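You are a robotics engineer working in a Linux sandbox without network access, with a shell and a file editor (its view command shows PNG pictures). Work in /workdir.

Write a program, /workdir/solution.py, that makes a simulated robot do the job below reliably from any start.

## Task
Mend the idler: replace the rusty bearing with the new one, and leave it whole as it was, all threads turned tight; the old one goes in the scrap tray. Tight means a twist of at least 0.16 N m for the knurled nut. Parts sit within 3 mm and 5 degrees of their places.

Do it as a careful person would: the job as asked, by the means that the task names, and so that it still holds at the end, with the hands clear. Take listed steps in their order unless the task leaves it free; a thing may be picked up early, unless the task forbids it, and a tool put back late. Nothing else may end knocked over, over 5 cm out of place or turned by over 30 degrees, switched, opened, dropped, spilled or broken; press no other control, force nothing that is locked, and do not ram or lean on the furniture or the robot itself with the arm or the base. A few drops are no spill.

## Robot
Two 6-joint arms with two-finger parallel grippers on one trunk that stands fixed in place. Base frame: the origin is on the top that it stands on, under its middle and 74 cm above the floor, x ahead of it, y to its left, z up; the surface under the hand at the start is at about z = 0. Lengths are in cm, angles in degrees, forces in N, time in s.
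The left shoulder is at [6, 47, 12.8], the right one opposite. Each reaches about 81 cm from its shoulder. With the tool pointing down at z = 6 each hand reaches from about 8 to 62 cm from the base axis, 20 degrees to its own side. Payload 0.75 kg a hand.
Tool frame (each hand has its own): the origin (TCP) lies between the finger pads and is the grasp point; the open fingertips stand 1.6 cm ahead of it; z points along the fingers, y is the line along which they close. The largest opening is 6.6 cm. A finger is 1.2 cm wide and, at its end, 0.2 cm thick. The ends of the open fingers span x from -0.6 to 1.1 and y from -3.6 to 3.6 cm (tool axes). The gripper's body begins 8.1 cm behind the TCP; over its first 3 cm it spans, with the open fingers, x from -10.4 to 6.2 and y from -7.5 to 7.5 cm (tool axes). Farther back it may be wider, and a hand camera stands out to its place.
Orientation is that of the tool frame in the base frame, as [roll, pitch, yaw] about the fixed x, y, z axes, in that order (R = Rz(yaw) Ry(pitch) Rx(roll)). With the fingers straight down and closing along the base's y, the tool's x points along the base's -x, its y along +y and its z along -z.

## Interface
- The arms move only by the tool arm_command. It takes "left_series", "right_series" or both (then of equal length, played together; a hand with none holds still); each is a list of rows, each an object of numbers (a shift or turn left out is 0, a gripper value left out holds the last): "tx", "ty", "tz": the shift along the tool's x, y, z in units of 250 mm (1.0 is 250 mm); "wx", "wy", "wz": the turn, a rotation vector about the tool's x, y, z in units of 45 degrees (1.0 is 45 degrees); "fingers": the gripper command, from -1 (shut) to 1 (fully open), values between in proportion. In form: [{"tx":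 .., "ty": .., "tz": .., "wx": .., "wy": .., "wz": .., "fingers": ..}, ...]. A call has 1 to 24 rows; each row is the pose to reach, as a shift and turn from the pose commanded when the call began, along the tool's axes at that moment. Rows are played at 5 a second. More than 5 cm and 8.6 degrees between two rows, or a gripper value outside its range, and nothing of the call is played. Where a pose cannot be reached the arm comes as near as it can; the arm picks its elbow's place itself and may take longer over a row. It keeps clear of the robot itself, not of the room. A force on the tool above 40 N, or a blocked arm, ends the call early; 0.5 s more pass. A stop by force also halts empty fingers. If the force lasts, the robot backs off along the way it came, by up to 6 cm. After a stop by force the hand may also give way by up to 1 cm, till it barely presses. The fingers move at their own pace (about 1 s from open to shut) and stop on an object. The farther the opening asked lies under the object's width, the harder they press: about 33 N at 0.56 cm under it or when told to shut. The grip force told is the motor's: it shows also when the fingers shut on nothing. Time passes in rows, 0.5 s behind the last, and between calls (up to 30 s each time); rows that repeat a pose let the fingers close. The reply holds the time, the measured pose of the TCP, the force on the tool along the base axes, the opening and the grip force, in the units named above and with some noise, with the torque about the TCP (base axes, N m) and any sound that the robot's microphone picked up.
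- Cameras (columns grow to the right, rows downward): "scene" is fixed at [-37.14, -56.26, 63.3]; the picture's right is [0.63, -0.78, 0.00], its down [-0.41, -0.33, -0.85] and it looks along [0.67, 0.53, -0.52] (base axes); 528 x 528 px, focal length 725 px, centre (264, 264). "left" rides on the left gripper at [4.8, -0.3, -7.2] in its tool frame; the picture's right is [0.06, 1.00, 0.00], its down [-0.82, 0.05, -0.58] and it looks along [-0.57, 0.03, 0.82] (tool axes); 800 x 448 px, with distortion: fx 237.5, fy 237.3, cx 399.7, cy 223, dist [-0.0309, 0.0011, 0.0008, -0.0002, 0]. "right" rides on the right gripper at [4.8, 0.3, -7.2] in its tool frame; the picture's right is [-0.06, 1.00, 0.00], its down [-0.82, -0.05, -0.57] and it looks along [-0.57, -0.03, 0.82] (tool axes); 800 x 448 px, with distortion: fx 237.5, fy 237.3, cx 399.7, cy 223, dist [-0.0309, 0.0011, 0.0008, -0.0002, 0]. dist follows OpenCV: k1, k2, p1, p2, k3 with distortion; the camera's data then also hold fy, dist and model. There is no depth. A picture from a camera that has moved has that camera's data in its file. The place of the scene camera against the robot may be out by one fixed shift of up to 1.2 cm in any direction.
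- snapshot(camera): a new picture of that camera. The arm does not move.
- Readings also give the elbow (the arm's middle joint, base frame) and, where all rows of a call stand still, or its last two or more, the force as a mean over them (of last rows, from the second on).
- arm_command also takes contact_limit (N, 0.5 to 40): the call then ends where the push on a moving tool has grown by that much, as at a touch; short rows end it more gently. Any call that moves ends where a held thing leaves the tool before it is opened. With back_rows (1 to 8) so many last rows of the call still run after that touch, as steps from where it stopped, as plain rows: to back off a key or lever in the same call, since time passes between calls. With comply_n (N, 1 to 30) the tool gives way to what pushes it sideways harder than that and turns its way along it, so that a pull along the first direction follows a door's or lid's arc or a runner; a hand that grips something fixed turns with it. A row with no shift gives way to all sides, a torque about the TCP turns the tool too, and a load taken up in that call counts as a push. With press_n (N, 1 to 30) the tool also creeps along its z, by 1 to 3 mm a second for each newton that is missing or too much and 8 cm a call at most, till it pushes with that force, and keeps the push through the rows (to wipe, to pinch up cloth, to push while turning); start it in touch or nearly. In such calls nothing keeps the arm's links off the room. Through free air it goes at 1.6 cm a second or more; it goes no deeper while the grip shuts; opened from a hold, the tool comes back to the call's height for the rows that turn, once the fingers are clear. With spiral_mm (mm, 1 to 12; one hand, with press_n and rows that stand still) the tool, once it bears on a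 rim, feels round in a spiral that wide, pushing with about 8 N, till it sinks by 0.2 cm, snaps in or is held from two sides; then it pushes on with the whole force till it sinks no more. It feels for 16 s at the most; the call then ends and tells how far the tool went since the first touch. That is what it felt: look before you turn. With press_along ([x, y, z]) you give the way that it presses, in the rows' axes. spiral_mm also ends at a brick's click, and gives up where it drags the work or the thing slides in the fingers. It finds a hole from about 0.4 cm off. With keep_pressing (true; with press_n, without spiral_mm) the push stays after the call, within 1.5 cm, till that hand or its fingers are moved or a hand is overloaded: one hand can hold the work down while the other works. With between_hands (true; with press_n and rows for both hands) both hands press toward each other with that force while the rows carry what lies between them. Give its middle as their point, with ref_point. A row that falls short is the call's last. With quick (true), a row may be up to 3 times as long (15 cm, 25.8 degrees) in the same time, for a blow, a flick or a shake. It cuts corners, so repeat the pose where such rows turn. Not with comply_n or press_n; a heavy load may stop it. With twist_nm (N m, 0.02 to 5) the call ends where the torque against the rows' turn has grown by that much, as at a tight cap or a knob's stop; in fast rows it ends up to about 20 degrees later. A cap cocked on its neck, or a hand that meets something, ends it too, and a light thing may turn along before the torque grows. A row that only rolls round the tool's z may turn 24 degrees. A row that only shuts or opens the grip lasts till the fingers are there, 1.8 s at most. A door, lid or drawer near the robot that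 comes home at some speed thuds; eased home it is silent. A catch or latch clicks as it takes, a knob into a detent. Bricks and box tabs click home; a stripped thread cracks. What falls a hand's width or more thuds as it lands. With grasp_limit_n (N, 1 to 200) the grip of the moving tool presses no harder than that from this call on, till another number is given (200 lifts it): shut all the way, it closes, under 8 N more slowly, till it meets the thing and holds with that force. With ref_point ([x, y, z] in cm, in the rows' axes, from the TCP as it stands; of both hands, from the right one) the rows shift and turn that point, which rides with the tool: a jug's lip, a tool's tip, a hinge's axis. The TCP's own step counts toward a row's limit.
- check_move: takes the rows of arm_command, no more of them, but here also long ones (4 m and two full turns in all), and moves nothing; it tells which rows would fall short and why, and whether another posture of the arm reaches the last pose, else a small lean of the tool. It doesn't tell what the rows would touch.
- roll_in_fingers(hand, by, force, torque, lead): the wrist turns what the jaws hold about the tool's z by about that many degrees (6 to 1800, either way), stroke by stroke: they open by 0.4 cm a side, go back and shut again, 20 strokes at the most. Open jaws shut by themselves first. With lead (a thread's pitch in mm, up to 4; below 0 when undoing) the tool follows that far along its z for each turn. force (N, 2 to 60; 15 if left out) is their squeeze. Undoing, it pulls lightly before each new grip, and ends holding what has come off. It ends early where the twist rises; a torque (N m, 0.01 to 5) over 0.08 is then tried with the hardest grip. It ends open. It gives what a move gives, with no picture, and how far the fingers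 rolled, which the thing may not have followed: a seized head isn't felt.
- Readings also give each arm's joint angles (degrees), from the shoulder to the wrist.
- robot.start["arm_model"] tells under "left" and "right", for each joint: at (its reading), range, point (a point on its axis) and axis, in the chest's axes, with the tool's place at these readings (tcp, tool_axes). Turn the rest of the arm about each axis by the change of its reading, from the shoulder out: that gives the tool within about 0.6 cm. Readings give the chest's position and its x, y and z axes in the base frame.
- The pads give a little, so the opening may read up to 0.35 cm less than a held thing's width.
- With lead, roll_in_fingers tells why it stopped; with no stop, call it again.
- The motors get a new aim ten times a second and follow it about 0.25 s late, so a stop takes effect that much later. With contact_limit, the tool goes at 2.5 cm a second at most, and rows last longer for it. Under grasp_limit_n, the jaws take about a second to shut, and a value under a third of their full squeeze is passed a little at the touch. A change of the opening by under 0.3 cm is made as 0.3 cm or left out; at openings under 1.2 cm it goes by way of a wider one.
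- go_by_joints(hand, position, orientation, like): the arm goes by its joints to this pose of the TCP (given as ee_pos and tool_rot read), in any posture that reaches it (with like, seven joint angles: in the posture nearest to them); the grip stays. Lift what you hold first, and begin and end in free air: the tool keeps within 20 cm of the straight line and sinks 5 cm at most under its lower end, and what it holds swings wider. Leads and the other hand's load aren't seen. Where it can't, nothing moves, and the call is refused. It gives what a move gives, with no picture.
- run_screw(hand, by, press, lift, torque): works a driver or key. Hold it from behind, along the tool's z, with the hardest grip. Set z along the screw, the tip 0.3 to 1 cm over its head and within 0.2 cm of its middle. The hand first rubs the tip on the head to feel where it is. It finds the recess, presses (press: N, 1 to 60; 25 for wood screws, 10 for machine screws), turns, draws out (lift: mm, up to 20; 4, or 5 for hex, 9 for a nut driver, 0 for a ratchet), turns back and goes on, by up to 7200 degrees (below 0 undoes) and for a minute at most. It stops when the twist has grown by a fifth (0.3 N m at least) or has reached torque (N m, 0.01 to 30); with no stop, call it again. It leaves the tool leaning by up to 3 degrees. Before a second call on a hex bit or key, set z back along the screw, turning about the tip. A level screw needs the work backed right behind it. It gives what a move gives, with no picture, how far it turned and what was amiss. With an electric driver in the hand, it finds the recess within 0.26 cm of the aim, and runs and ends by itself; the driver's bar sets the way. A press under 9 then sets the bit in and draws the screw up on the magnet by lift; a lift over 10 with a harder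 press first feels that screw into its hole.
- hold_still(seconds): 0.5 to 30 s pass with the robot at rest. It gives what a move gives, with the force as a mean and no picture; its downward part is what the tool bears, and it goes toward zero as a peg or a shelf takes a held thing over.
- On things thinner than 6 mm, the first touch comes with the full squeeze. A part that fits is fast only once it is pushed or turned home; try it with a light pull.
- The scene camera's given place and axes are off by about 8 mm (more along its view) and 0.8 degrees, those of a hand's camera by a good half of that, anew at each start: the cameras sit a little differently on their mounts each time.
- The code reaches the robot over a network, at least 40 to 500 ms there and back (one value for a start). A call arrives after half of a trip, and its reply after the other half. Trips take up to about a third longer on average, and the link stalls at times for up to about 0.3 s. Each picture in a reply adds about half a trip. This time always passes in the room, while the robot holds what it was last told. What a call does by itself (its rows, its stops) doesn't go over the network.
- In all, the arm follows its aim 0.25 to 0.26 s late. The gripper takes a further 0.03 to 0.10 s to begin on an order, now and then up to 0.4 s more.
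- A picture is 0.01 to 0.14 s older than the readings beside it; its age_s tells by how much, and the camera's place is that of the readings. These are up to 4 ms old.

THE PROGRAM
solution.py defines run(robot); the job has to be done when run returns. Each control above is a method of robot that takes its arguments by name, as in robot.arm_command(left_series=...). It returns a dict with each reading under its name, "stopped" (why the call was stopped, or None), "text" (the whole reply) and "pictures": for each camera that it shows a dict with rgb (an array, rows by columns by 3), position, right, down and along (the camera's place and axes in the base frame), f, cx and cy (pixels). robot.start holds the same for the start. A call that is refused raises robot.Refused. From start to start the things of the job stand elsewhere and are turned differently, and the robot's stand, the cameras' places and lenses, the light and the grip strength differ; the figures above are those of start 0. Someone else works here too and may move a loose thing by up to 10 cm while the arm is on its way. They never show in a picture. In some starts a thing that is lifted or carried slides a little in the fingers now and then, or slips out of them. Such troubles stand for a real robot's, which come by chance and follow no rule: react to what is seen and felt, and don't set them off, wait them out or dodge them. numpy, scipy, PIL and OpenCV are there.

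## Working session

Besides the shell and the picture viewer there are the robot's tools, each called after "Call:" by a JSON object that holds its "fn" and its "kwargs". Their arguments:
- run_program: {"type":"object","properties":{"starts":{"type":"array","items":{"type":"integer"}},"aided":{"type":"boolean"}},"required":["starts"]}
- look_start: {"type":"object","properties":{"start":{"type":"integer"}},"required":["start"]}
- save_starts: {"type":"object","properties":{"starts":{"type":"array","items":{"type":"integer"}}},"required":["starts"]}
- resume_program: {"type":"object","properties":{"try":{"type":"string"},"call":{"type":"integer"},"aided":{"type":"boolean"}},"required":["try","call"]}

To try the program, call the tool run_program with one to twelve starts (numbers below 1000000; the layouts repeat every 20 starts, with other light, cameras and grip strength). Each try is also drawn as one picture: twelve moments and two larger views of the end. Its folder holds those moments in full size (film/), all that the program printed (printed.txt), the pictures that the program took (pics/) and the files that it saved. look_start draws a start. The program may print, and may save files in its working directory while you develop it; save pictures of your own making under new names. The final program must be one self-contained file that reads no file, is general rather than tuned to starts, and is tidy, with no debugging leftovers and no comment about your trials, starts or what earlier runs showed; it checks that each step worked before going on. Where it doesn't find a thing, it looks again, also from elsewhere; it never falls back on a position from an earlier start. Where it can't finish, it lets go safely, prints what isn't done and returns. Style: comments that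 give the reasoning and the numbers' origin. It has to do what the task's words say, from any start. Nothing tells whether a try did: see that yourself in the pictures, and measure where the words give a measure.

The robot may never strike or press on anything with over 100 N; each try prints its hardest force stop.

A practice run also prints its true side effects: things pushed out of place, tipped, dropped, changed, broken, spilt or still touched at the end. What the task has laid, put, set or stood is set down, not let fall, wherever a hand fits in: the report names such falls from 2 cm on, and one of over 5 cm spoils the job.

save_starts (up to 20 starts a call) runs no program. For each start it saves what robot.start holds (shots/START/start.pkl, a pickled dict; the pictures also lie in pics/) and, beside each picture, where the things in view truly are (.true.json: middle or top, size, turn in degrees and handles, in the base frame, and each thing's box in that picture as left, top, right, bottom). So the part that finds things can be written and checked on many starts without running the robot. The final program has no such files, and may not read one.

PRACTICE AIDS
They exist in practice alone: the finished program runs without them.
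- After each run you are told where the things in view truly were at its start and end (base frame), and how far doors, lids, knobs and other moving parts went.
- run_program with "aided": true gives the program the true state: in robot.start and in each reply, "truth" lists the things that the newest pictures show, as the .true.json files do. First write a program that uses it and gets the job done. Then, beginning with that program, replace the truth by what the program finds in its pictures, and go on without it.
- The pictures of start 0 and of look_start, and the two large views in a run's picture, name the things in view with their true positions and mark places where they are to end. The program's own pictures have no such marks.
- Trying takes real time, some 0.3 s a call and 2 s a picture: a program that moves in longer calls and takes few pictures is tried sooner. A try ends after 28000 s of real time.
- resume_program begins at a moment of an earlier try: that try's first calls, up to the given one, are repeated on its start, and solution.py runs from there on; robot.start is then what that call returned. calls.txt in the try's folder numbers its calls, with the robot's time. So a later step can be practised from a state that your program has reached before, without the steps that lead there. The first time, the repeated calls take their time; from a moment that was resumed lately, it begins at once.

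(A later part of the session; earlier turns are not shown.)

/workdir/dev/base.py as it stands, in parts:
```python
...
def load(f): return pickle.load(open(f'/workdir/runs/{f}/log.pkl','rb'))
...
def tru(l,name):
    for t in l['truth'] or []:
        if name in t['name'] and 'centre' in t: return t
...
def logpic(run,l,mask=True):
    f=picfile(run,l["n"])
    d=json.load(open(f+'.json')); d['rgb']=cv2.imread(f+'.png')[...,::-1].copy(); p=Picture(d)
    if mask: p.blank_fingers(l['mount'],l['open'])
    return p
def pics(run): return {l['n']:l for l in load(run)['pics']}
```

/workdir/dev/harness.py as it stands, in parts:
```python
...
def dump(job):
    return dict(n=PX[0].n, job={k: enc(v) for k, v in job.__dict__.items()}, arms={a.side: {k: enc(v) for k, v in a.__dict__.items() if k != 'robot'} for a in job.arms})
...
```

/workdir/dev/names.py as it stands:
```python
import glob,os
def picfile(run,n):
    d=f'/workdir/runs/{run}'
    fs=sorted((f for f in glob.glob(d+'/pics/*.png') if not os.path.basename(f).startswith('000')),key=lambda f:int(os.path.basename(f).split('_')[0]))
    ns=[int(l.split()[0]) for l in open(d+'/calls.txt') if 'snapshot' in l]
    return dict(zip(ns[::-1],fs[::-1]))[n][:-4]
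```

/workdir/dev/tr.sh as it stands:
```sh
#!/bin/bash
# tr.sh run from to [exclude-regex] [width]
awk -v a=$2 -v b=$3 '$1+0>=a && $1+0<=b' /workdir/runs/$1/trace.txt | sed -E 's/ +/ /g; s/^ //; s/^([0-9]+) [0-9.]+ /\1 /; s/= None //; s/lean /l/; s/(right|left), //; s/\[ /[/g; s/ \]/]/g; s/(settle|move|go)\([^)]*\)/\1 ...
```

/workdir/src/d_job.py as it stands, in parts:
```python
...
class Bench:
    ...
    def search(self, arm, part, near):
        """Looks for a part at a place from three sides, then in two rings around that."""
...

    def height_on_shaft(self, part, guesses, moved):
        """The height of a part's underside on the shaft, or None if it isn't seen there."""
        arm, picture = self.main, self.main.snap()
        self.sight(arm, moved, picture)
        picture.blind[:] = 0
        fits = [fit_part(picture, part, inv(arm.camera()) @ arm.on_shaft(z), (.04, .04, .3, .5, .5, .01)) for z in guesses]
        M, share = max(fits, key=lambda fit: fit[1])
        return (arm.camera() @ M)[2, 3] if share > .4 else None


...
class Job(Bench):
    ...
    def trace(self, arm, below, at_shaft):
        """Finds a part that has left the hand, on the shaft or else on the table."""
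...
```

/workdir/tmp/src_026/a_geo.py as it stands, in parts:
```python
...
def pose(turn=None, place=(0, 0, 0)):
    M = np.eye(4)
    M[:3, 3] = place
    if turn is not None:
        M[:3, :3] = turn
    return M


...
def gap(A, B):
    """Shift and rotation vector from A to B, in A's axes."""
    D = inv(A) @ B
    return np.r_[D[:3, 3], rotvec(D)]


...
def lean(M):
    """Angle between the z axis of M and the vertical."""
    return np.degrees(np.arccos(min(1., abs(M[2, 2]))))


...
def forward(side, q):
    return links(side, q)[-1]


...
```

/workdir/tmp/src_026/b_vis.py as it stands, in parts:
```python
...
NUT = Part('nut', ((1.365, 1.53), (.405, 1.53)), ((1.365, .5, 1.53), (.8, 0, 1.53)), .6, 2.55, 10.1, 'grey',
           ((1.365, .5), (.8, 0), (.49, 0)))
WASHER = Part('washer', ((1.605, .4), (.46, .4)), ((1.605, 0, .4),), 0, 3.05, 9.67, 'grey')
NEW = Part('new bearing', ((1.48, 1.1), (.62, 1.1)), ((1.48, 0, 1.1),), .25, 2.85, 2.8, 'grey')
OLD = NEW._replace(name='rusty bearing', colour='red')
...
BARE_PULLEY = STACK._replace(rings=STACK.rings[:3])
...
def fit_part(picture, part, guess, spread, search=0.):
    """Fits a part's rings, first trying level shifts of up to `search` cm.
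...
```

View /workdir/tmp/m.png

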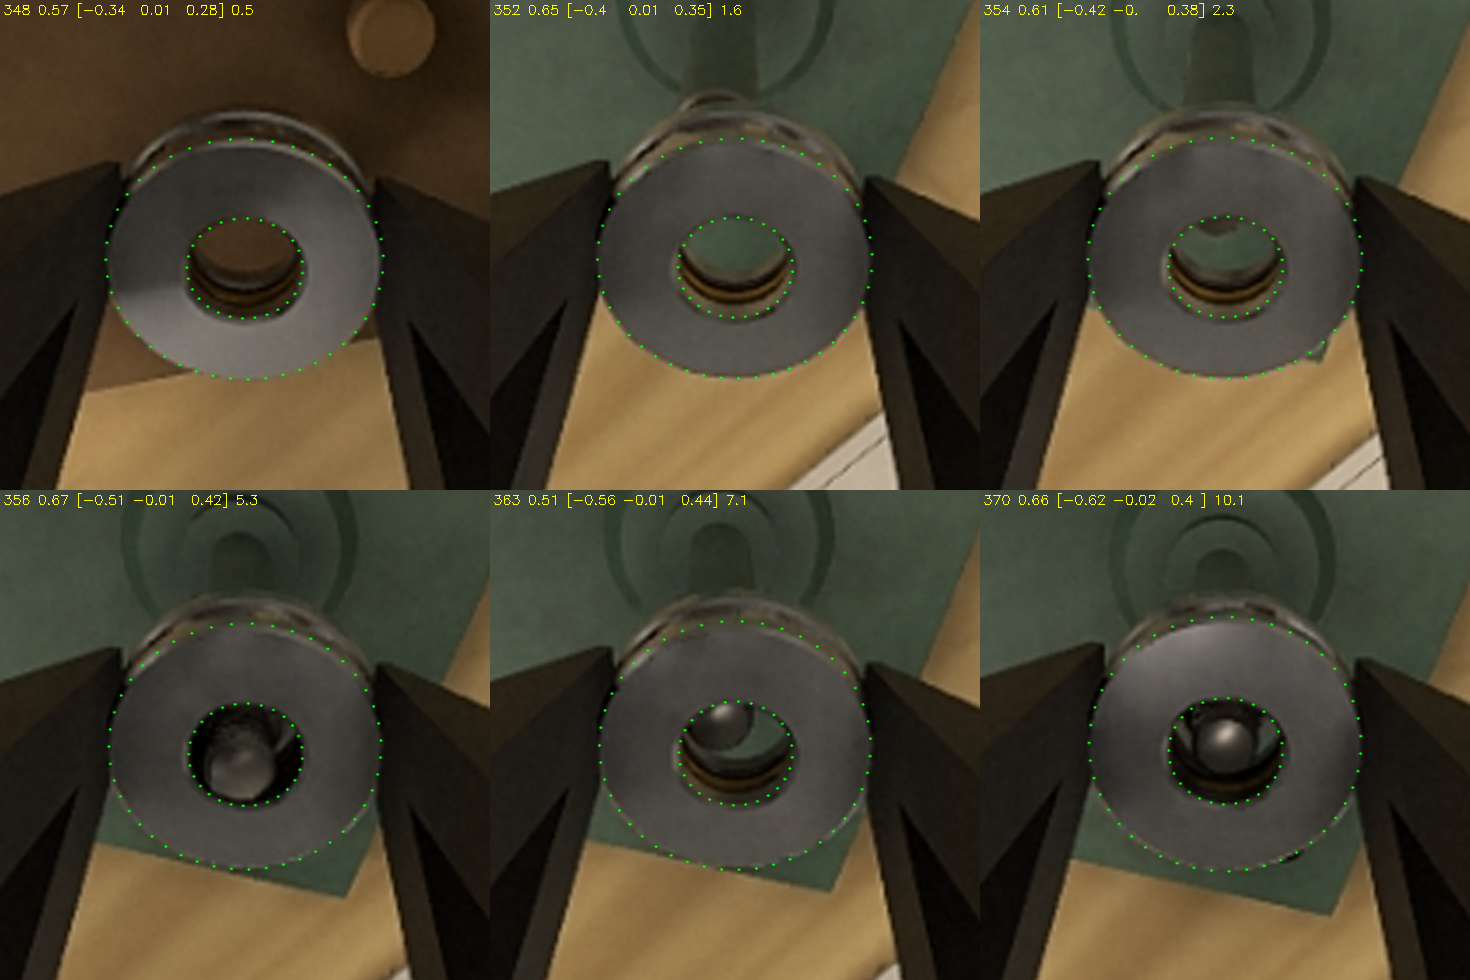

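```bash
cd /workdir && cat > dev/t30.py <<'EOF'
exec(open('/workdir/dev/base.py').read())
import re,collections
from multiprocessing import Pool
PARTS={p.name:p for p in (NUT,OLD,NEW,BARE_PULLEY,WASHER)}
def one(run):
    L=load(run)['pics']; tr=open(f'/workdir/runs/{run}/trace.txt').read(); out=[]; last=None
    for a in L:
        if a['part']!=last and a['part']: H0=a['held']; cur=[a['part'],run,a['n'],[]]; out.append(cur)
        last=a['part']
        if a['part'] and re.search(rf'^ *{a["n"]} .*measure_held',tr,re.M):
            part=PARTS[a['part']]; p=logpic(run,a,part is BARE_PULLEY); t=tru(a,a['part'])
            M1,s1=fit_part(p,part,inv(a['lens'])@H0,(.5,.05,.4,.5,.5,.01),.5)
            M2,s2=fit_part(p,part,inv(a['lens'])@H0,(.5,.05,.4,.7,6,.01),.5)
            M3,s3=fit_part(p,part,inv(a['lens'])@H0,(.5,.05,.4,.7,30,.01),.5)
            g=lambda M: gap(H0,a['lens']@M)
            cur[3].append([a['n'],t['tilt'] if t else np.nan,lean(a['tool']@H0),g(M1)[0],g(M1)[2],s1,g(M2)[4],s2,g(M3)[4],s3])
    return [c for c in out if c[3]]
runs=[x.split('/')[-1] for r in sys.argv[1:] for x in sorted(glob.glob(f'/workdir/runs/{r}*'))]
with Pool(2) as P: R=sum(P.map(one,runs),[])
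pickle.dump(R,open('/workdir/tmp/t30.pkl','wb'))
for name in PARTS:
    A=[np.array(c[3]) for c in R if c[0]==name]
    if not A: continue
    A=np.vstack(A); ok=np.abs(A[:,1]-A[:,2])<1.5
    print(name,len(A),ok.sum(),'dx dz s1 | t6 s | t30 s'); print(' mean',A[ok,3:].mean(0),'\n sd  ',A[ok,3:].std(0),'\n max ',np.abs(A[ok,3:]).max(0),'gain',np.percentile(A[ok,7]-A[ok,5],[50,95,100]),np.percentile(A[ok,9]-A[ok,5],[50,95,100]))
for c in R:
    A=np.array(c[3])
    for r in A[np.abs(A[:,1]-A[:,2])>=2][:2]: print(c[0][:3],c[1],r)
EOF
time OMP_NUM_THREADS=1 python3 dev/t30.py 021 025 027; python3 - <<'EOF'
exec(open('/workdir/dev/base.py').read())
for c in load('027_start5')['calls']:
    if 363<=c['n']<=372: print(c['n'],c['q'],c['qc'])
EOF
```

```text
nut 109 96 dx dz s1 | t6 s | t30 s
 mean [-0.02 -0.02  0.69  0.02  0.7   0.02  0.7 ] 
 sd   [0.03 0.06 0.04 0.57 0.04 0.59 0.04] 
 max  [0.13 0.38 0.77 2.68 0.77 2.77 0.77] gain [0.   0.02 0.05] [0.   0.02 0.05]
rusty bearing 55 48 dx dz s1 | t6 s | t30 s
 mean [ 0.03 -0.02  0.62  1.42  0.63  1.58  0.63] 
 sd   [0.1  0.12 0.06 1.49 0.06 1.68 0.06] 
 max  [0.34 0.51 0.74 5.76 0.75 6.65 0.75] gain [0.   0.06 0.07] [0.   0.06 0.07]
new bearing 141 132 dx dz s1 | t6 s | t30 s
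 mean [-0.07 -0.1   0.59  1.03  0.61  1.26  0.61] 
 sd   [0.09 0.11 0.08 1.8  0.08 2.58 0.08] 
 max  [ 0.2   0.4   0.75  7.07  0.75 11.94  0.75] gain [0.   0.07 0.12] [0.   0.07 0.12]
pulley 142 136 dx dz s1 | t6 s | t30 s
 mean [-0.    0.    0.62  0.04  0.63  0.04  0.63] 
 sd   [0.03 0.1  0.04 0.26 0.04 0.26 0.04] 
 max  [0.13 0.55 0.71 1.07 0.71 1.07 0.71] gain [0.   0.01 0.02] [0.   0.01 0.02]
washer 2 0 dx dz s1 | t6 s | t30 s
364 [-50.58  54.67  22.81   2.86 111.97  -2.27] [-50.49  55.02  21.13   2.79 112.6   -2.27]
365 [-50.61  54.96  22.56   2.9  112.41  -1.86] [-50.49  55.93  19.58   2.79 113.76  -1.69]
366 [-50.64  56.54  19.75   2.92 114.23  -1.69] [-50.49  56.74  17.94   2.79 114.71  -1.69]
367 [-50.63  56.68  18.89   2.92 114.45  -1.88] [-50.49  56.74  17.63   2.79 114.71  -2.26]
368 [-50.62  56.37  21.64   2.91 112.73  -2.14] [-50.49  56.74  18.64   2.79 114.71  -2.34]
369 [-50.64  56.11  20.39   2.73 114.13  -2.17] [-50.49  56.74  16.17   2.79 115.84  -1.83]
371 [-50.37  57.75  21.76   2.74 118.46  -2.38] [-50.43  61.49  17.23   2.47 122.    -2.44]
372 [-50.35  57.67  21.93   2.75 118.26  -2.37] [-50.75  61.62  17.23   2.47 121.86  -2.  ]/workdir/dev/t30.py:25: RuntimeWarning: Mean of empty slice.
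  print(name,len(A),ok.sum(),'dx dz s1 | t6 s | t30 s'); print(' mean',A[ok,3:].mean(0),'\n sd  ',A[ok,3:].std(0),'\n max ',np.abs(A[ok,3:]).max(0),'gain',np.percentile(A[ok,7]-A[ok,5],[50,95,100]),np.percentile(A[ok,9]-A[ok,5],[50,95,100]))
numpy/_core/_methods.py:136: RuntimeWarning: invalid value encountered in divide
  ret = um.true_divide(
numpy/_core/_methods.py:222: RuntimeWarning: Degrees of freedom <= 0 for slice
  ret = _var(a, axis=axis, dtype=dtype, out=out, ddof=ddof,
numpy/_core/_methods.py:180: RuntimeWarning: invalid value encountered in divide
  arrmean = um.true_divide(arrmean, div, out=arrmean,
numpy/_core/_methods.py:211: RuntimeWarning: invalid value encountered in divide
  ret = um.true_divide(
Traceback (most recent call last):
  File "/workdir/dev/t30.py", line 25, in <module>
    print(name,len(A),ok.sum(),'dx dz s1 | t6 s | t30 s'); print(' mean',A[ok,3:].mean(0),'\n sd  ',A[ok,3:].std(0),'\n max ',np.abs(A[ok,3:]).max(0),'gain',np.percentile(A[ok,7]-A[ok,5],[50,95,100]),np.percentile(A[ok,9]-A[ok,5],[50,95,100]))
                                                                                                                              ~~~~~~~~~~~~~~~~~~~~^^^
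ValueError: zero-size array to reduction operation maximum which has no identity

real	0m11.964s
user	0m19.479s
sys	0m0.505s
```

```bash
cd /workdir && python3 - <<'EOF'
exec(open('/workdir/dev/base.py').read())
R=pickle.load(open('/workdir/tmp/t30.pkl','rb'))
print('n true expected dx dz s1 t6 s t30 s')
for c in R:
    A=np.array(c[3])
    for r in A[(np.abs(A[:,1]-A[:,2])>=2)|(np.abs(A[:,4])>.33)|(np.abs(A[:,3])>.25)|(np.abs(A[:,6])>5)][:2]: print(c[0][:3],c[1],r)
EOF
```

```text
n true expected dx dz s1 t6 s t30 s
nut 021_start10 [401.     3.     0.95  -0.14  -0.39   0.6   -2.5    0.63  -2.6    0.62]
nut 021_start10 [403.     1.     2.39  -0.12  -0.37   0.59  -2.59   0.63  -2.77   0.63]
nut 021_start11 [135.   180.     0.17  -0.    -0.02   0.61   0.1    0.61   0.11   0.61]
nut 021_start11 [137.   180.     0.56  -0.01  -0.04   0.62   0.95   0.63   0.98   0.63]
new 021_start11 [325.      nan   2.95  -0.03  -0.04   0.51   5.7    0.61   6.15   0.61]
nut 021_start11 [410.   180.     0.18  -0.04  -0.03   0.6    0.7    0.61   0.72   0.61]
nut 021_start11 [413.   179.     0.89  -0.03  -0.02   0.61   0.66   0.62   0.67   0.62]
nut 021_start3 [111.     4.     0.21  -0.19  -0.34   0.62  -4.33   0.8   -4.47   0.8 ]
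rus 021_start6 [245.     0.     0.2    0.02   0.08   0.58   5.54   0.5    6.52   0.51]
new 021_start7 [296.    27.    25.74  -0.03  -0.23   0.59   5.69   0.66  11.77   0.66]
rus 021_start8 [180.     0.     0.3    0.02   0.06   0.53   5.76   0.51   6.65   0.53]
rus 025_start15 [210.     3.     0.15   0.14  -0.14   0.53   0.72   0.54   0.69   0.54]
new 025_start15 [286.     4.     3.93   0.02  -0.03   0.44   7.07   0.56   7.93   0.57]
rus 025_start16 [205.     0.     0.37   0.34  -0.51   0.57   2.56   0.62   2.7    0.61]
new 025_start16 [241.    20.    19.52   0.05  -0.18   0.58   5.6    0.62  11.94   0.63]
pul 025_start16 [342.     2.     0.57   0.07  -0.44   0.55  -0.97   0.56  -0.97   0.57]
pul 025_start16 [346.     2.     0.66   0.08  -0.44   0.59  -1.07   0.6   -1.07   0.6 ]
rus 025_start17 [227.     8.     3.32   0.15  -0.31   0.43   0.75   0.42   0.92   0.42]
new 025_start17 [260.    25.    25.22   0.03  -0.4    0.64   2.38   0.6    9.9    0.58]
was 025_start19 [199.   180.     0.22  -0.13  -0.18   0.6    3.07   0.5    3.3    0.5 ]
was 025_start19 [202.   130.     1.58  -0.15  -0.06   0.2   -2.71   0.2   -3.16   0.21]
pul 027_start14 [155.     1.     0.18   0.13  -0.47   0.68  -0.64   0.68  -0.64   0.68]
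rus 027_start19 [212.     3.     0.41   0.34  -0.13   0.45  -0.24   0.46  -0.26   0.46]
new 027_start19 [287.     5.     2.26  -0.04  -0.07   0.53   2.72   0.56   3.     0.56]
new 027_start19 [291.     3.     0.7   -0.19  -0.24   0.65  -0.94   0.61  -1.19   0.6 ]
pul 027_start5 [211.     4.     0.3    0.26   0.04   0.55  -2.48   0.62  -2.48   0.62]
new 027_start5 [356.     3.     3.12   0.03   0.1    0.63   5.34   0.67   5.68   0.68]
new 027_start5 [370.     2.     7.04  -0.     0.07   0.43  10.07   0.66  10.71   0.67]
pul 027_start7 [172.     1.     0.18   0.02  -0.55   0.62  -0.97   0.64  -0.96   0.64]
new 027_start7 [348.     1.     1.08   0.06   0.     0.4    5.51   0.49   6.53   0.51]
```

```bash
cd /workdir && cat > dev/t31.py <<'EOF'
exec(open('/workdir/dev/base.py').read())
import re
from multiprocessing import Pool
V={'now':((1.48,1.1),(.62,1.1)),
 'low':((1.48,1.1),(.62,1.1),(1.48,.05)),
 'low2':((1.48,1.1),(.62,1.1),(1.48,.12)),
 'face':((1.44,1.1),(.66,1.1)),
 'facelow':((1.44,1.1),(.66,1.1),(1.49,.08)),
 'mid':((1.46,1.1),(.64,1.1),(1.48,.08)),
}
def one(run):
    L=load(run)['pics']; tr=open(f'/workdir/runs/{run}/trace.txt').read(); out=[]; last=None
    for a in L:
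        if a['part']!=last and a['part']: H0=a['held']; n0=a['n']
        last=a['part']
        if a['part'] and 'bear' in a['part'] and re.search(rf'^ *{a["n"]} .*measure_held',tr,re.M):
            p=logpic(run,a,False); t=tru(a,a['part'])
            if not t or abs(t['tilt']-lean(a['tool']@H0))>1.3: continue
            r=[]
            for k,rings in V.items():
                M,s=fit_part(p,NEW._replace(rings=rings),inv(a['lens'])@H0,(.5,.05,.4,.7,6,.01),.5)
                M2,s=fit_part(p,NEW._replace(rings=rings),M,(.5,.05,.4,.7,6,.01),.5)
                g=gap(H0,a['lens']@M2); r.append([g[0],g[2],g[4],s])
            out.append((a['part'],lean(H0),r))
    return out
runs=[x.split('/')[-1] for r in sys.argv[1:] for x in sorted(glob.glob(f'/workdir/runs/{r}*'))]
with Pool(2) as P: R=sum(P.map(one,runs),[])
for name in 'new bearing','rusty bearing':
    A=np.array([r[2] for r in R if r[0]==name and r[1]<8]); print(name,len(A))
    for i,k in enumerate(V): print(f' {k:8s} mean',A[:,i].mean(0),'sd',A[:,i].std(0),'max',np.abs(A[:,i]).max(0)[:3],'minshare',A[:,i,3].min().round(2))
EOF
time OMP_NUM_THREADS=1 python3 dev/t31.py 021 025 027
```

```text
new bearing 115
 now      mean [-0.14 -0.15  1.29  0.61] sd [0.06 0.08 1.65 0.07] max [0.25 0.31 7.48] minshare 0.37
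 low      mean [-0.19 -0.2   2.07  0.56] sd [0.07 0.08 2.26 0.07] max [0.48 0.5  7.81] minshare 0.34
 low2     mean [-0.18 -0.19  2.06  0.56] sd [0.08 0.09 2.03 0.07] max [0.4  0.44 7.45] minshare 0.38
 face     mean [-0.02  0.05  0.23  0.74] sd [0.05 0.07 1.04 0.1 ] max [0.15 0.26 5.8 ] minshare 0.43
 facelow  mean [-0.06  0.01  1.13  0.66] sd [0.07 0.08 1.7  0.08] max [0.25 0.22 8.24] minshare 0.42
 mid      mean [-0.11 -0.08  1.5   0.61] sd [0.06 0.07 2.04 0.06] max [0.27 0.24 6.96] minshare 0.45
rusty bearing 48
 now      mean [-0.02 -0.07  1.61  0.63] sd [0.09 0.14 1.43 0.06] max [0.22 0.67 6.4 ] minshare 0.48
 low      mean [-0.04 -0.1   1.43  0.67] sd [0.08 0.11 1.59 0.05] max [0.23 0.63 5.62] minshare 0.56
 low2     mean [-0.01 -0.06  1.33  0.67] sd [0.08 0.12 1.9  0.05] max [0.25 0.61 6.72] minshare 0.52
 face     mean [0.   0.02 2.33 0.55] sd [0.11 0.14 3.5  0.07] max [0.33 0.44 9.74] minshare 0.46
 facelow  mean [-0.02 -0.01  1.6   0.61] sd [0.08 0.12 2.92 0.07] max [0.25 0.53 9.07] minshare 0.5
 mid      mean [-0.02 -0.04  2.01  0.64] sd [0.09 0.12 2.72 0.05] max [0.25 0.59 7.39] minshare 0.48
real	0m13.937s
user	0m24.918s
sys	0m0.176s
```

```bash
cd /workdir && python3 - <<'EOF'
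s=open('/workdir/dev/t31.py').read()
a=s.index("V={"); b=s.index("def one")
s=s[:a]+"V={f'{o}/{i}':((o,1.1),(i,1.1)) for o in (1.42,1.44,1.455,1.47,1.5) for i in (.6,.64,.66,.68)}\n"+s[b:]
s=s.replace("    for i,k in enumerate(V): print","    for i,k in enumerate(V):\n      if A[:,i,3].mean()>np.sort(A[:,:,3].mean(0))[-7]: print")
open('/workdir/dev/t31.py','w').write(s)
EOF
time OMP_NUM_THREADS=1 python3 dev/t31.py 021 025 027
```

```text
new bearing 115
 1.42/0.64 mean [0.05 0.17 0.24 0.73] sd [0.05 0.07 1.02 0.08] max [0.18 0.35 6.03] minshare 0.43
 1.42/0.66 mean [0.05 0.16 0.2  0.73] sd [0.05 0.07 1.08 0.1 ] max [0.18 0.35 5.43] minshare 0.41
 1.44/0.66 mean [-0.02  0.05  0.23  0.74] sd [0.05 0.07 1.04 0.1 ] max [0.15 0.26 5.8 ] minshare 0.43
 1.455/0.66 mean [-0.06 -0.02  0.34  0.73] sd [0.05 0.07 1.09 0.1 ] max [0.21 0.18 6.05] minshare 0.4
 1.47/0.66 mean [-0.11 -0.1   0.5   0.71] sd [0.06 0.07 1.23 0.1 ] max [0.26 0.21 6.18] minshare 0.42
 1.47/0.68 mean [-0.12 -0.11  0.36  0.72] sd [0.05 0.07 1.2  0.11] max [0.26 0.23 6.17] minshare 0.41
 1.5/0.68 mean [-0.21 -0.27  0.41  0.73] sd [0.06 0.08 1.16 0.1 ] max [0.36 0.39 6.25] minshare 0.41
rusty bearing 48
 1.42/0.6 mean [0.13 0.2  1.6  0.63] sd [0.1  0.15 1.29 0.05] max [0.4  0.56 5.36] minshare 0.53
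 1.44/0.6 mean [0.11 0.15 1.22 0.63] sd [0.09 0.15 1.3  0.06] max [0.36 0.46 4.78] minshare 0.49
 1.455/0.6 mean [0.08 0.09 1.02 0.63] sd [0.09 0.13 1.21 0.07] max [0.31 0.49 3.91] minshare 0.47
 1.455/0.64 mean [-0.04 -0.05  3.05  0.61] sd [0.11 0.16 2.69 0.05] max [0.26 0.69 8.23] minshare 0.51
 1.47/0.64 mean [-0.06 -0.11  3.36  0.62] sd [0.11 0.16 2.22 0.06] max [0.28 0.69 7.65] minshare 0.47
 1.5/0.64 mean [-0.11 -0.21  2.59  0.62] sd [0.13 0.12 1.77 0.06] max [0.43 0.48 5.67] minshare 0.46
real	0m37.773s
user	1m9.866s
sys	0m0.272s
```

```bash
cd /workdir && cat > dev/t32.py <<'EOF'
exec(open('/workdir/dev/base.py').read())
import re,collections
from multiprocessing import Pool
V={'now':((1.48,1.1),(.62,1.1)),'face':((1.445,1.1),(.66,1.1)),'f2':((1.455,1.1),(.66,1.1))}
def one(run):
    P=pics(run); tr=open(f'/workdir/runs/{run}/trace.txt').read(); out=[]
    if '===== newon' not in tr: return out
    tr=tr[tr.index('===== newon'):].split('===== stackon')[0]
    for m in re.finditer(r'^ *(\d+) .*?(spot|refit|height_on_shaft)\(.*?\) = \(?(\[.*?\]|\d\S+)',tr,re.M):
        a=P.get(int(m[1]))
        if not a: continue
        p=logpic(run,a,m[2]!='height_on_shaft'); t=tru(a,'new bearing')
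        if not t or t['tilt']>3: continue
        if m[2]=='height_on_shaft': G,sp=pose(None,a['B'][:3,3]+[0,0,float(m[3])]),(.04,.04,.3,.5,.5,.01)
        else: G,sp=pose(None,[float(x) for x in m[3].strip('[]').split()]),(1,1,.4,.3,.3,.01)
        G[2,3]=t['centre'][2]-.55 if m[2]=='height_on_shaft' else G[2,3]
        r=[]
        for k,rings in V.items():
            M,s=fit_part(p,NEW._replace(rings=rings),inv(a['cam'])@G,sp,.3*(m[2]!='height_on_shaft'))
            r.append([(a['cam']@M)[2,3]-(t['centre'][2]-.55),s])
        out.append((m[2],r))
    return out
runs=[x.split('/')[-1] for r in sys.argv[1:] for x in sorted(glob.glob(f'/workdir/runs/{r}*'))]
with Pool(2) as P: R=sum(P.map(one,runs),[])
for name in 'spot','refit','height_on_shaft':
    A=np.array([r[1] for r in R if r[0]==name]); print(name,len(A))
    for i,k in enumerate(V): print(f' {k:8s} mean',A[:,i].mean(0),'sd',A[:,i].std(0),'max',np.abs(A[:,i]).max(0)[:1],'minshare',A[:,i,1].min().round(2))
EOF
time OMP_NUM_THREADS=1 python3 dev/t32.py 021 025 027
```

```text
spot 21
 now      mean [-0.1   0.91] sd [0.16 0.05] max [0.42] minshare 0.79
 face     mean [0.25 0.82] sd [0.15 0.09] max [0.52] minshare 0.6
 f2       mean [0.12 0.84] sd [0.15 0.09] max [0.39] minshare 0.62
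refit 71
 now      mean [-0.    0.74] sd [0.12 0.08] max [0.28] minshare 0.51
 face     mean [0.16 0.65] sd [0.15 0.14] max [0.43] minshare 0.42
 f2       mean [0.1  0.66] sd [0.14 0.14] max [0.35] minshare 0.41
height_on_shaft 21
 now      mean [0.05 0.6 ] sd [0.13 0.05] max [0.3] minshare 0.54
 face     mean [0.26 0.67] sd [0.08 0.1 ] max [0.4] minshare 0.46
 f2       mean [0.2  0.69] sd [0.09 0.09] max [0.39] minshare 0.49
real	0m2.762s
user	0m4.525s
sys	0m0.202s
```

```bash
cd /workdir && python3 - <<'EOF'
exec(open('/workdir/dev/base.py').read())
for c in load('027_start5')['calls']:
    if 386<=c['n']<=432: print(c['n'],c['q'][[0,1,2,4]],c['qc'][[0,1,2,4]],forward('left',c['q'])[:3,3],c['F'])
EOF
dev/tr.sh 027_start5 423 447 "settle|TRUE (step|end|knurl|flang|scrap|spares|rusty)" 130
```

```text
386 [-51.29  65.07  16.84 112.14] [-51.29  64.5   16.93 111.64] [40.74  4.92  4.9 ] [-4.34, 5.77, -0.57]
387 [-51.17  46.04  35.03 102.14] [-51.47  43.57  34.3  102.27] [40.64  5.25 14.06] [6.5, -8.3, -2.1]
389 [-51.23  45.89  35.37 101.67] [-51.33  44.61  34.65 101.89] [40.7   5.21 14.03] [9.3, -9.7, 2.8]
390 [-51.21  46.09  34.77 102.18] [-51.33  44.61  34.65 101.89] [40.73  5.25 14.15] [-4.08, 5.68, -4.44]
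391 [-51.34  43.48  32.37 103.58] [-51.33  40.85  32.84 103.04] [40.61  5.22 17.85] [17.8, -21.8, 8.1]
392 [ 17.18  -8.39  86.27 102.31] [ 17.09  -9.14  85.85 102.15] [35.29 56.46 29.67] [2.3, 2.1, 0.2]
393 [ 17.12  -8.43  86.31 102.31] [ 17.09  -9.14  85.85 102.15] [35.28 56.42 29.67] [2.4, 1.56, 0.52]
394 [-51.34  43.37  32.56 103.39] [-51.33  40.82  31.78 103.68] [40.62  5.21 17.85] [13.91, -17.27, 4.75]
395 [-50.82  47.91  31.17 100.69] [-50.63  48.01  29.77 101.37] [41.79  4.2  14.21] [2.7, -2.2, 4.6]
397 [-50.86  50.97  26.74 104.25] [-50.64  51.08  24.98 105.21] [41.67  4.24 13.49] [-0.9, -0.3, 2.4]
398 [-50.87  52.33  23.63 106.4 ] [-50.64  52.89  20.88 107.71] [41.64  4.24 13.74] [-13.8, 17.0, -5.0]
399 [-50.81  53.61  21.01 107.75] [-50.64  54.36  17.74 109.36] [41.76  4.19 13.81] [-12.5, 14.9, -4.3]
400 [-50.8   55.11  17.64 109.62] [-50.64  55.43  15.45 110.68] [41.8   4.15 14.02] [-9.2, 10.9, -2.8]
401 [-50.68  52.17  39.63  92.17] [-50.62  51.78  39.46  92.37] [41.98  4.15  5.63] [3.0, -3.7, 4.4]
403 [-50.69  52.36  43.87  87.54] [-50.62  52.11  43.69  87.78] [41.92  4.16  3.22] [0.6, 0.0, 6.2]
405 [-50.72  52.24  43.7   88.14] [-50.56  49.41  43.78  87.89] [41.84  4.25  3.44] [-10.2, 12.3, -2.7]
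406 [-50.71  52.27  43.54  88.26] [-50.56  49.41  43.78  87.89] [41.83  4.22  3.49] [-8.8, 10.94, -0.58]
407 [-50.7   52.22  43.63  88.23] [-50.55  50.8   43.15  88.01] [41.83  4.24  3.5 ] [2.2, -1.4, 10.1]
408 [-51.44  52.17  43.71  87.99] [-50.55  50.8   43.15  88.01] [41.19  3.64  3.49] [3.84, -10.69, 12.74]
409 [-50.86  50.37  29.62 101.7 ] [-50.55  47.83  30.07 101.25] [41.75  4.08 12.6 ] [-15.8, 18.2, -5.3]
410 [ 17.12  -8.43  86.31 102.31] [ 16.96  -9.23  85.93 102.06] [35.28 56.42 29.67] [2.23, 1.32, 2.28]
411 [ 17.12  -8.43  86.31 102.31] [ 16.96  -9.23  85.93 102.06] [35.28 56.42 29.67] [2.02, 1.54, 2.61]
412 [-50.88  50.53  29.25 101.93] [-50.55  47.83  29.03 101.81] [41.74  4.05 12.64] [-15.57, 19.23, -5.7]
413 [-50.72  50.03  31.36 100.67] [-50.5   47.73  30.28 101.11] [41.79  4.24 12.04] [-15.3, 17.4, -4.8]
414 [-50.56  57.76  14.54 116.19] [-50.5   55.66  17.23 115.04] [40.87  5.53 13.14] [-2.5, 5.1, 0.5]
415 [-50.77  57.99  22.03 112.78] [-50.4   56.25  14.15 116.44] [40.43  5.77  9.38] [2.8, -5.0, -3.3]
416 [-50.76  58.35  20.84 113.41] [-50.4   56.25  14.15 116.44] [40.45  5.71  9.61] [-2.45, 2.45, -5.26]
417 [-50.59  52.45  31.49 106.85] [-50.4   46.67  31.81 106.15] [40.5   6.1   9.91] [17.1, -21.6, 2.0]
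418 [ 17.12  -8.43  86.31 102.31] [ 16.96  -9.23  85.93 102.06] [35.28 56.42 29.67] [2.21, 1.54, 2.35]
419 [ 17.12  -8.43  86.31 102.31] [ 16.96  -9.23  85.93 102.06] [35.28 56.42 29.67] [2.13, 1.25, 2.37]
420 [-50.59  52.45  31.49 106.85] [-50.4   49.12  31.74 106.28] [40.5   6.1   9.91] [17.2, -20.64, 1.67]
421 [-51.07  47.28  33.71  99.48] [-50.82  47.73  30.28 100.61] [41.38  4.18 13.5 ] [-12.2, 17.1, -3.6]
422 [-51.14  57.14  20.91 113.44] [-50.5   58.44  17.23 115.04] [40.25  5.51 10.72] [-12.3, 13.3, -2.6]
423 [-51.06  58.    17.29 115.7 ] [-50.98  55.63  20.53 113.69] [40.26  5.51 11.66] [-9.5, 11.2, -2.3]
424 [-51.06  57.59  17.93 115.27] [-50.98  55.63  20.53 113.69] [40.3   5.52 11.74] [-4.88, 5.5, 0.07]
425 [-50.85  47.23  31.27 106.3 ] [-50.98  43.85  32.92 105.1 ] [40.46  5.69 14.88] [17.7, -21.6, 5.3]
426 [ 17.12  -8.43  86.31 102.31] [ 16.96  -9.23  85.93 102.06] [35.28 56.42 29.67] [2.31, 1.21, 2.37]
427 [ 17.12  -8.43  86.31 102.31] [ 16.96  -9.23  85.93 102.06] [35.28 56.42 29.67] [2.34, 1.4, 2.37]
428 [-50.86  47.14  31.5  106.06] [-50.98  44.35  31.66 105.86] [40.47  5.67 14.85] [18.32, -22.56, 5.78]
429 [-50.7   48.68  29.84 101.37] [-50.5   47.73  30.28 100.61] [41.89  4.14 14.14] [-14.6, 17.9, -4.9]
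431 [-50.72  51.2   25.4  105.07] [-50.5   51.05  24.74 105.15] [41.74  4.26 13.95] [-6.9, 6.3, -0.5]
432 [-50.52  51.79  24.44 105.82] [-50.5   52.86  21.33 107.28] [41.78  4.34 13.86] [-16.1, 17.5, -6.1]
425 move tip [-1.62 1.73 13.51] l1.0 q5 -3 open 4.73 Mz -0.02 
427 < recover tip [-1.62 1.73 13.51] l1.0 q5 -3 open 4.73 Mz -0.02 
429 go tip [-0.1 0.07 12.86] l4.0 q5 -3 open 4.25 Mz 0.00 
430 sighted True shift [0.05 -0.1 -0.05]
430 < approach = pic tip [-0.05 0.17 12.81] l4.0 q5 -3 open 4.25 Mz 0.00 
437 move tip [-0.09 0.15 6.74] l2.0 q5 -2 open 4.25 Mz -0.01 
438 sighted True shift [-0.06 0.05 0.05]
439 move tip [-0.15 -0.05 2.56] l0.6 q5 -2 open 4.25 Mz -0.01 
440 sighted True shift [-0.01 0.03 0.02]
447 grip(new bearing, 200) = False tip [0.01 -0.05 2.16] l0.7 q5 -2 open 2.55 Mz 0.03 
447 TROUBLE the jaws missed the new bearing
447 Traceback (most recent call last):
```

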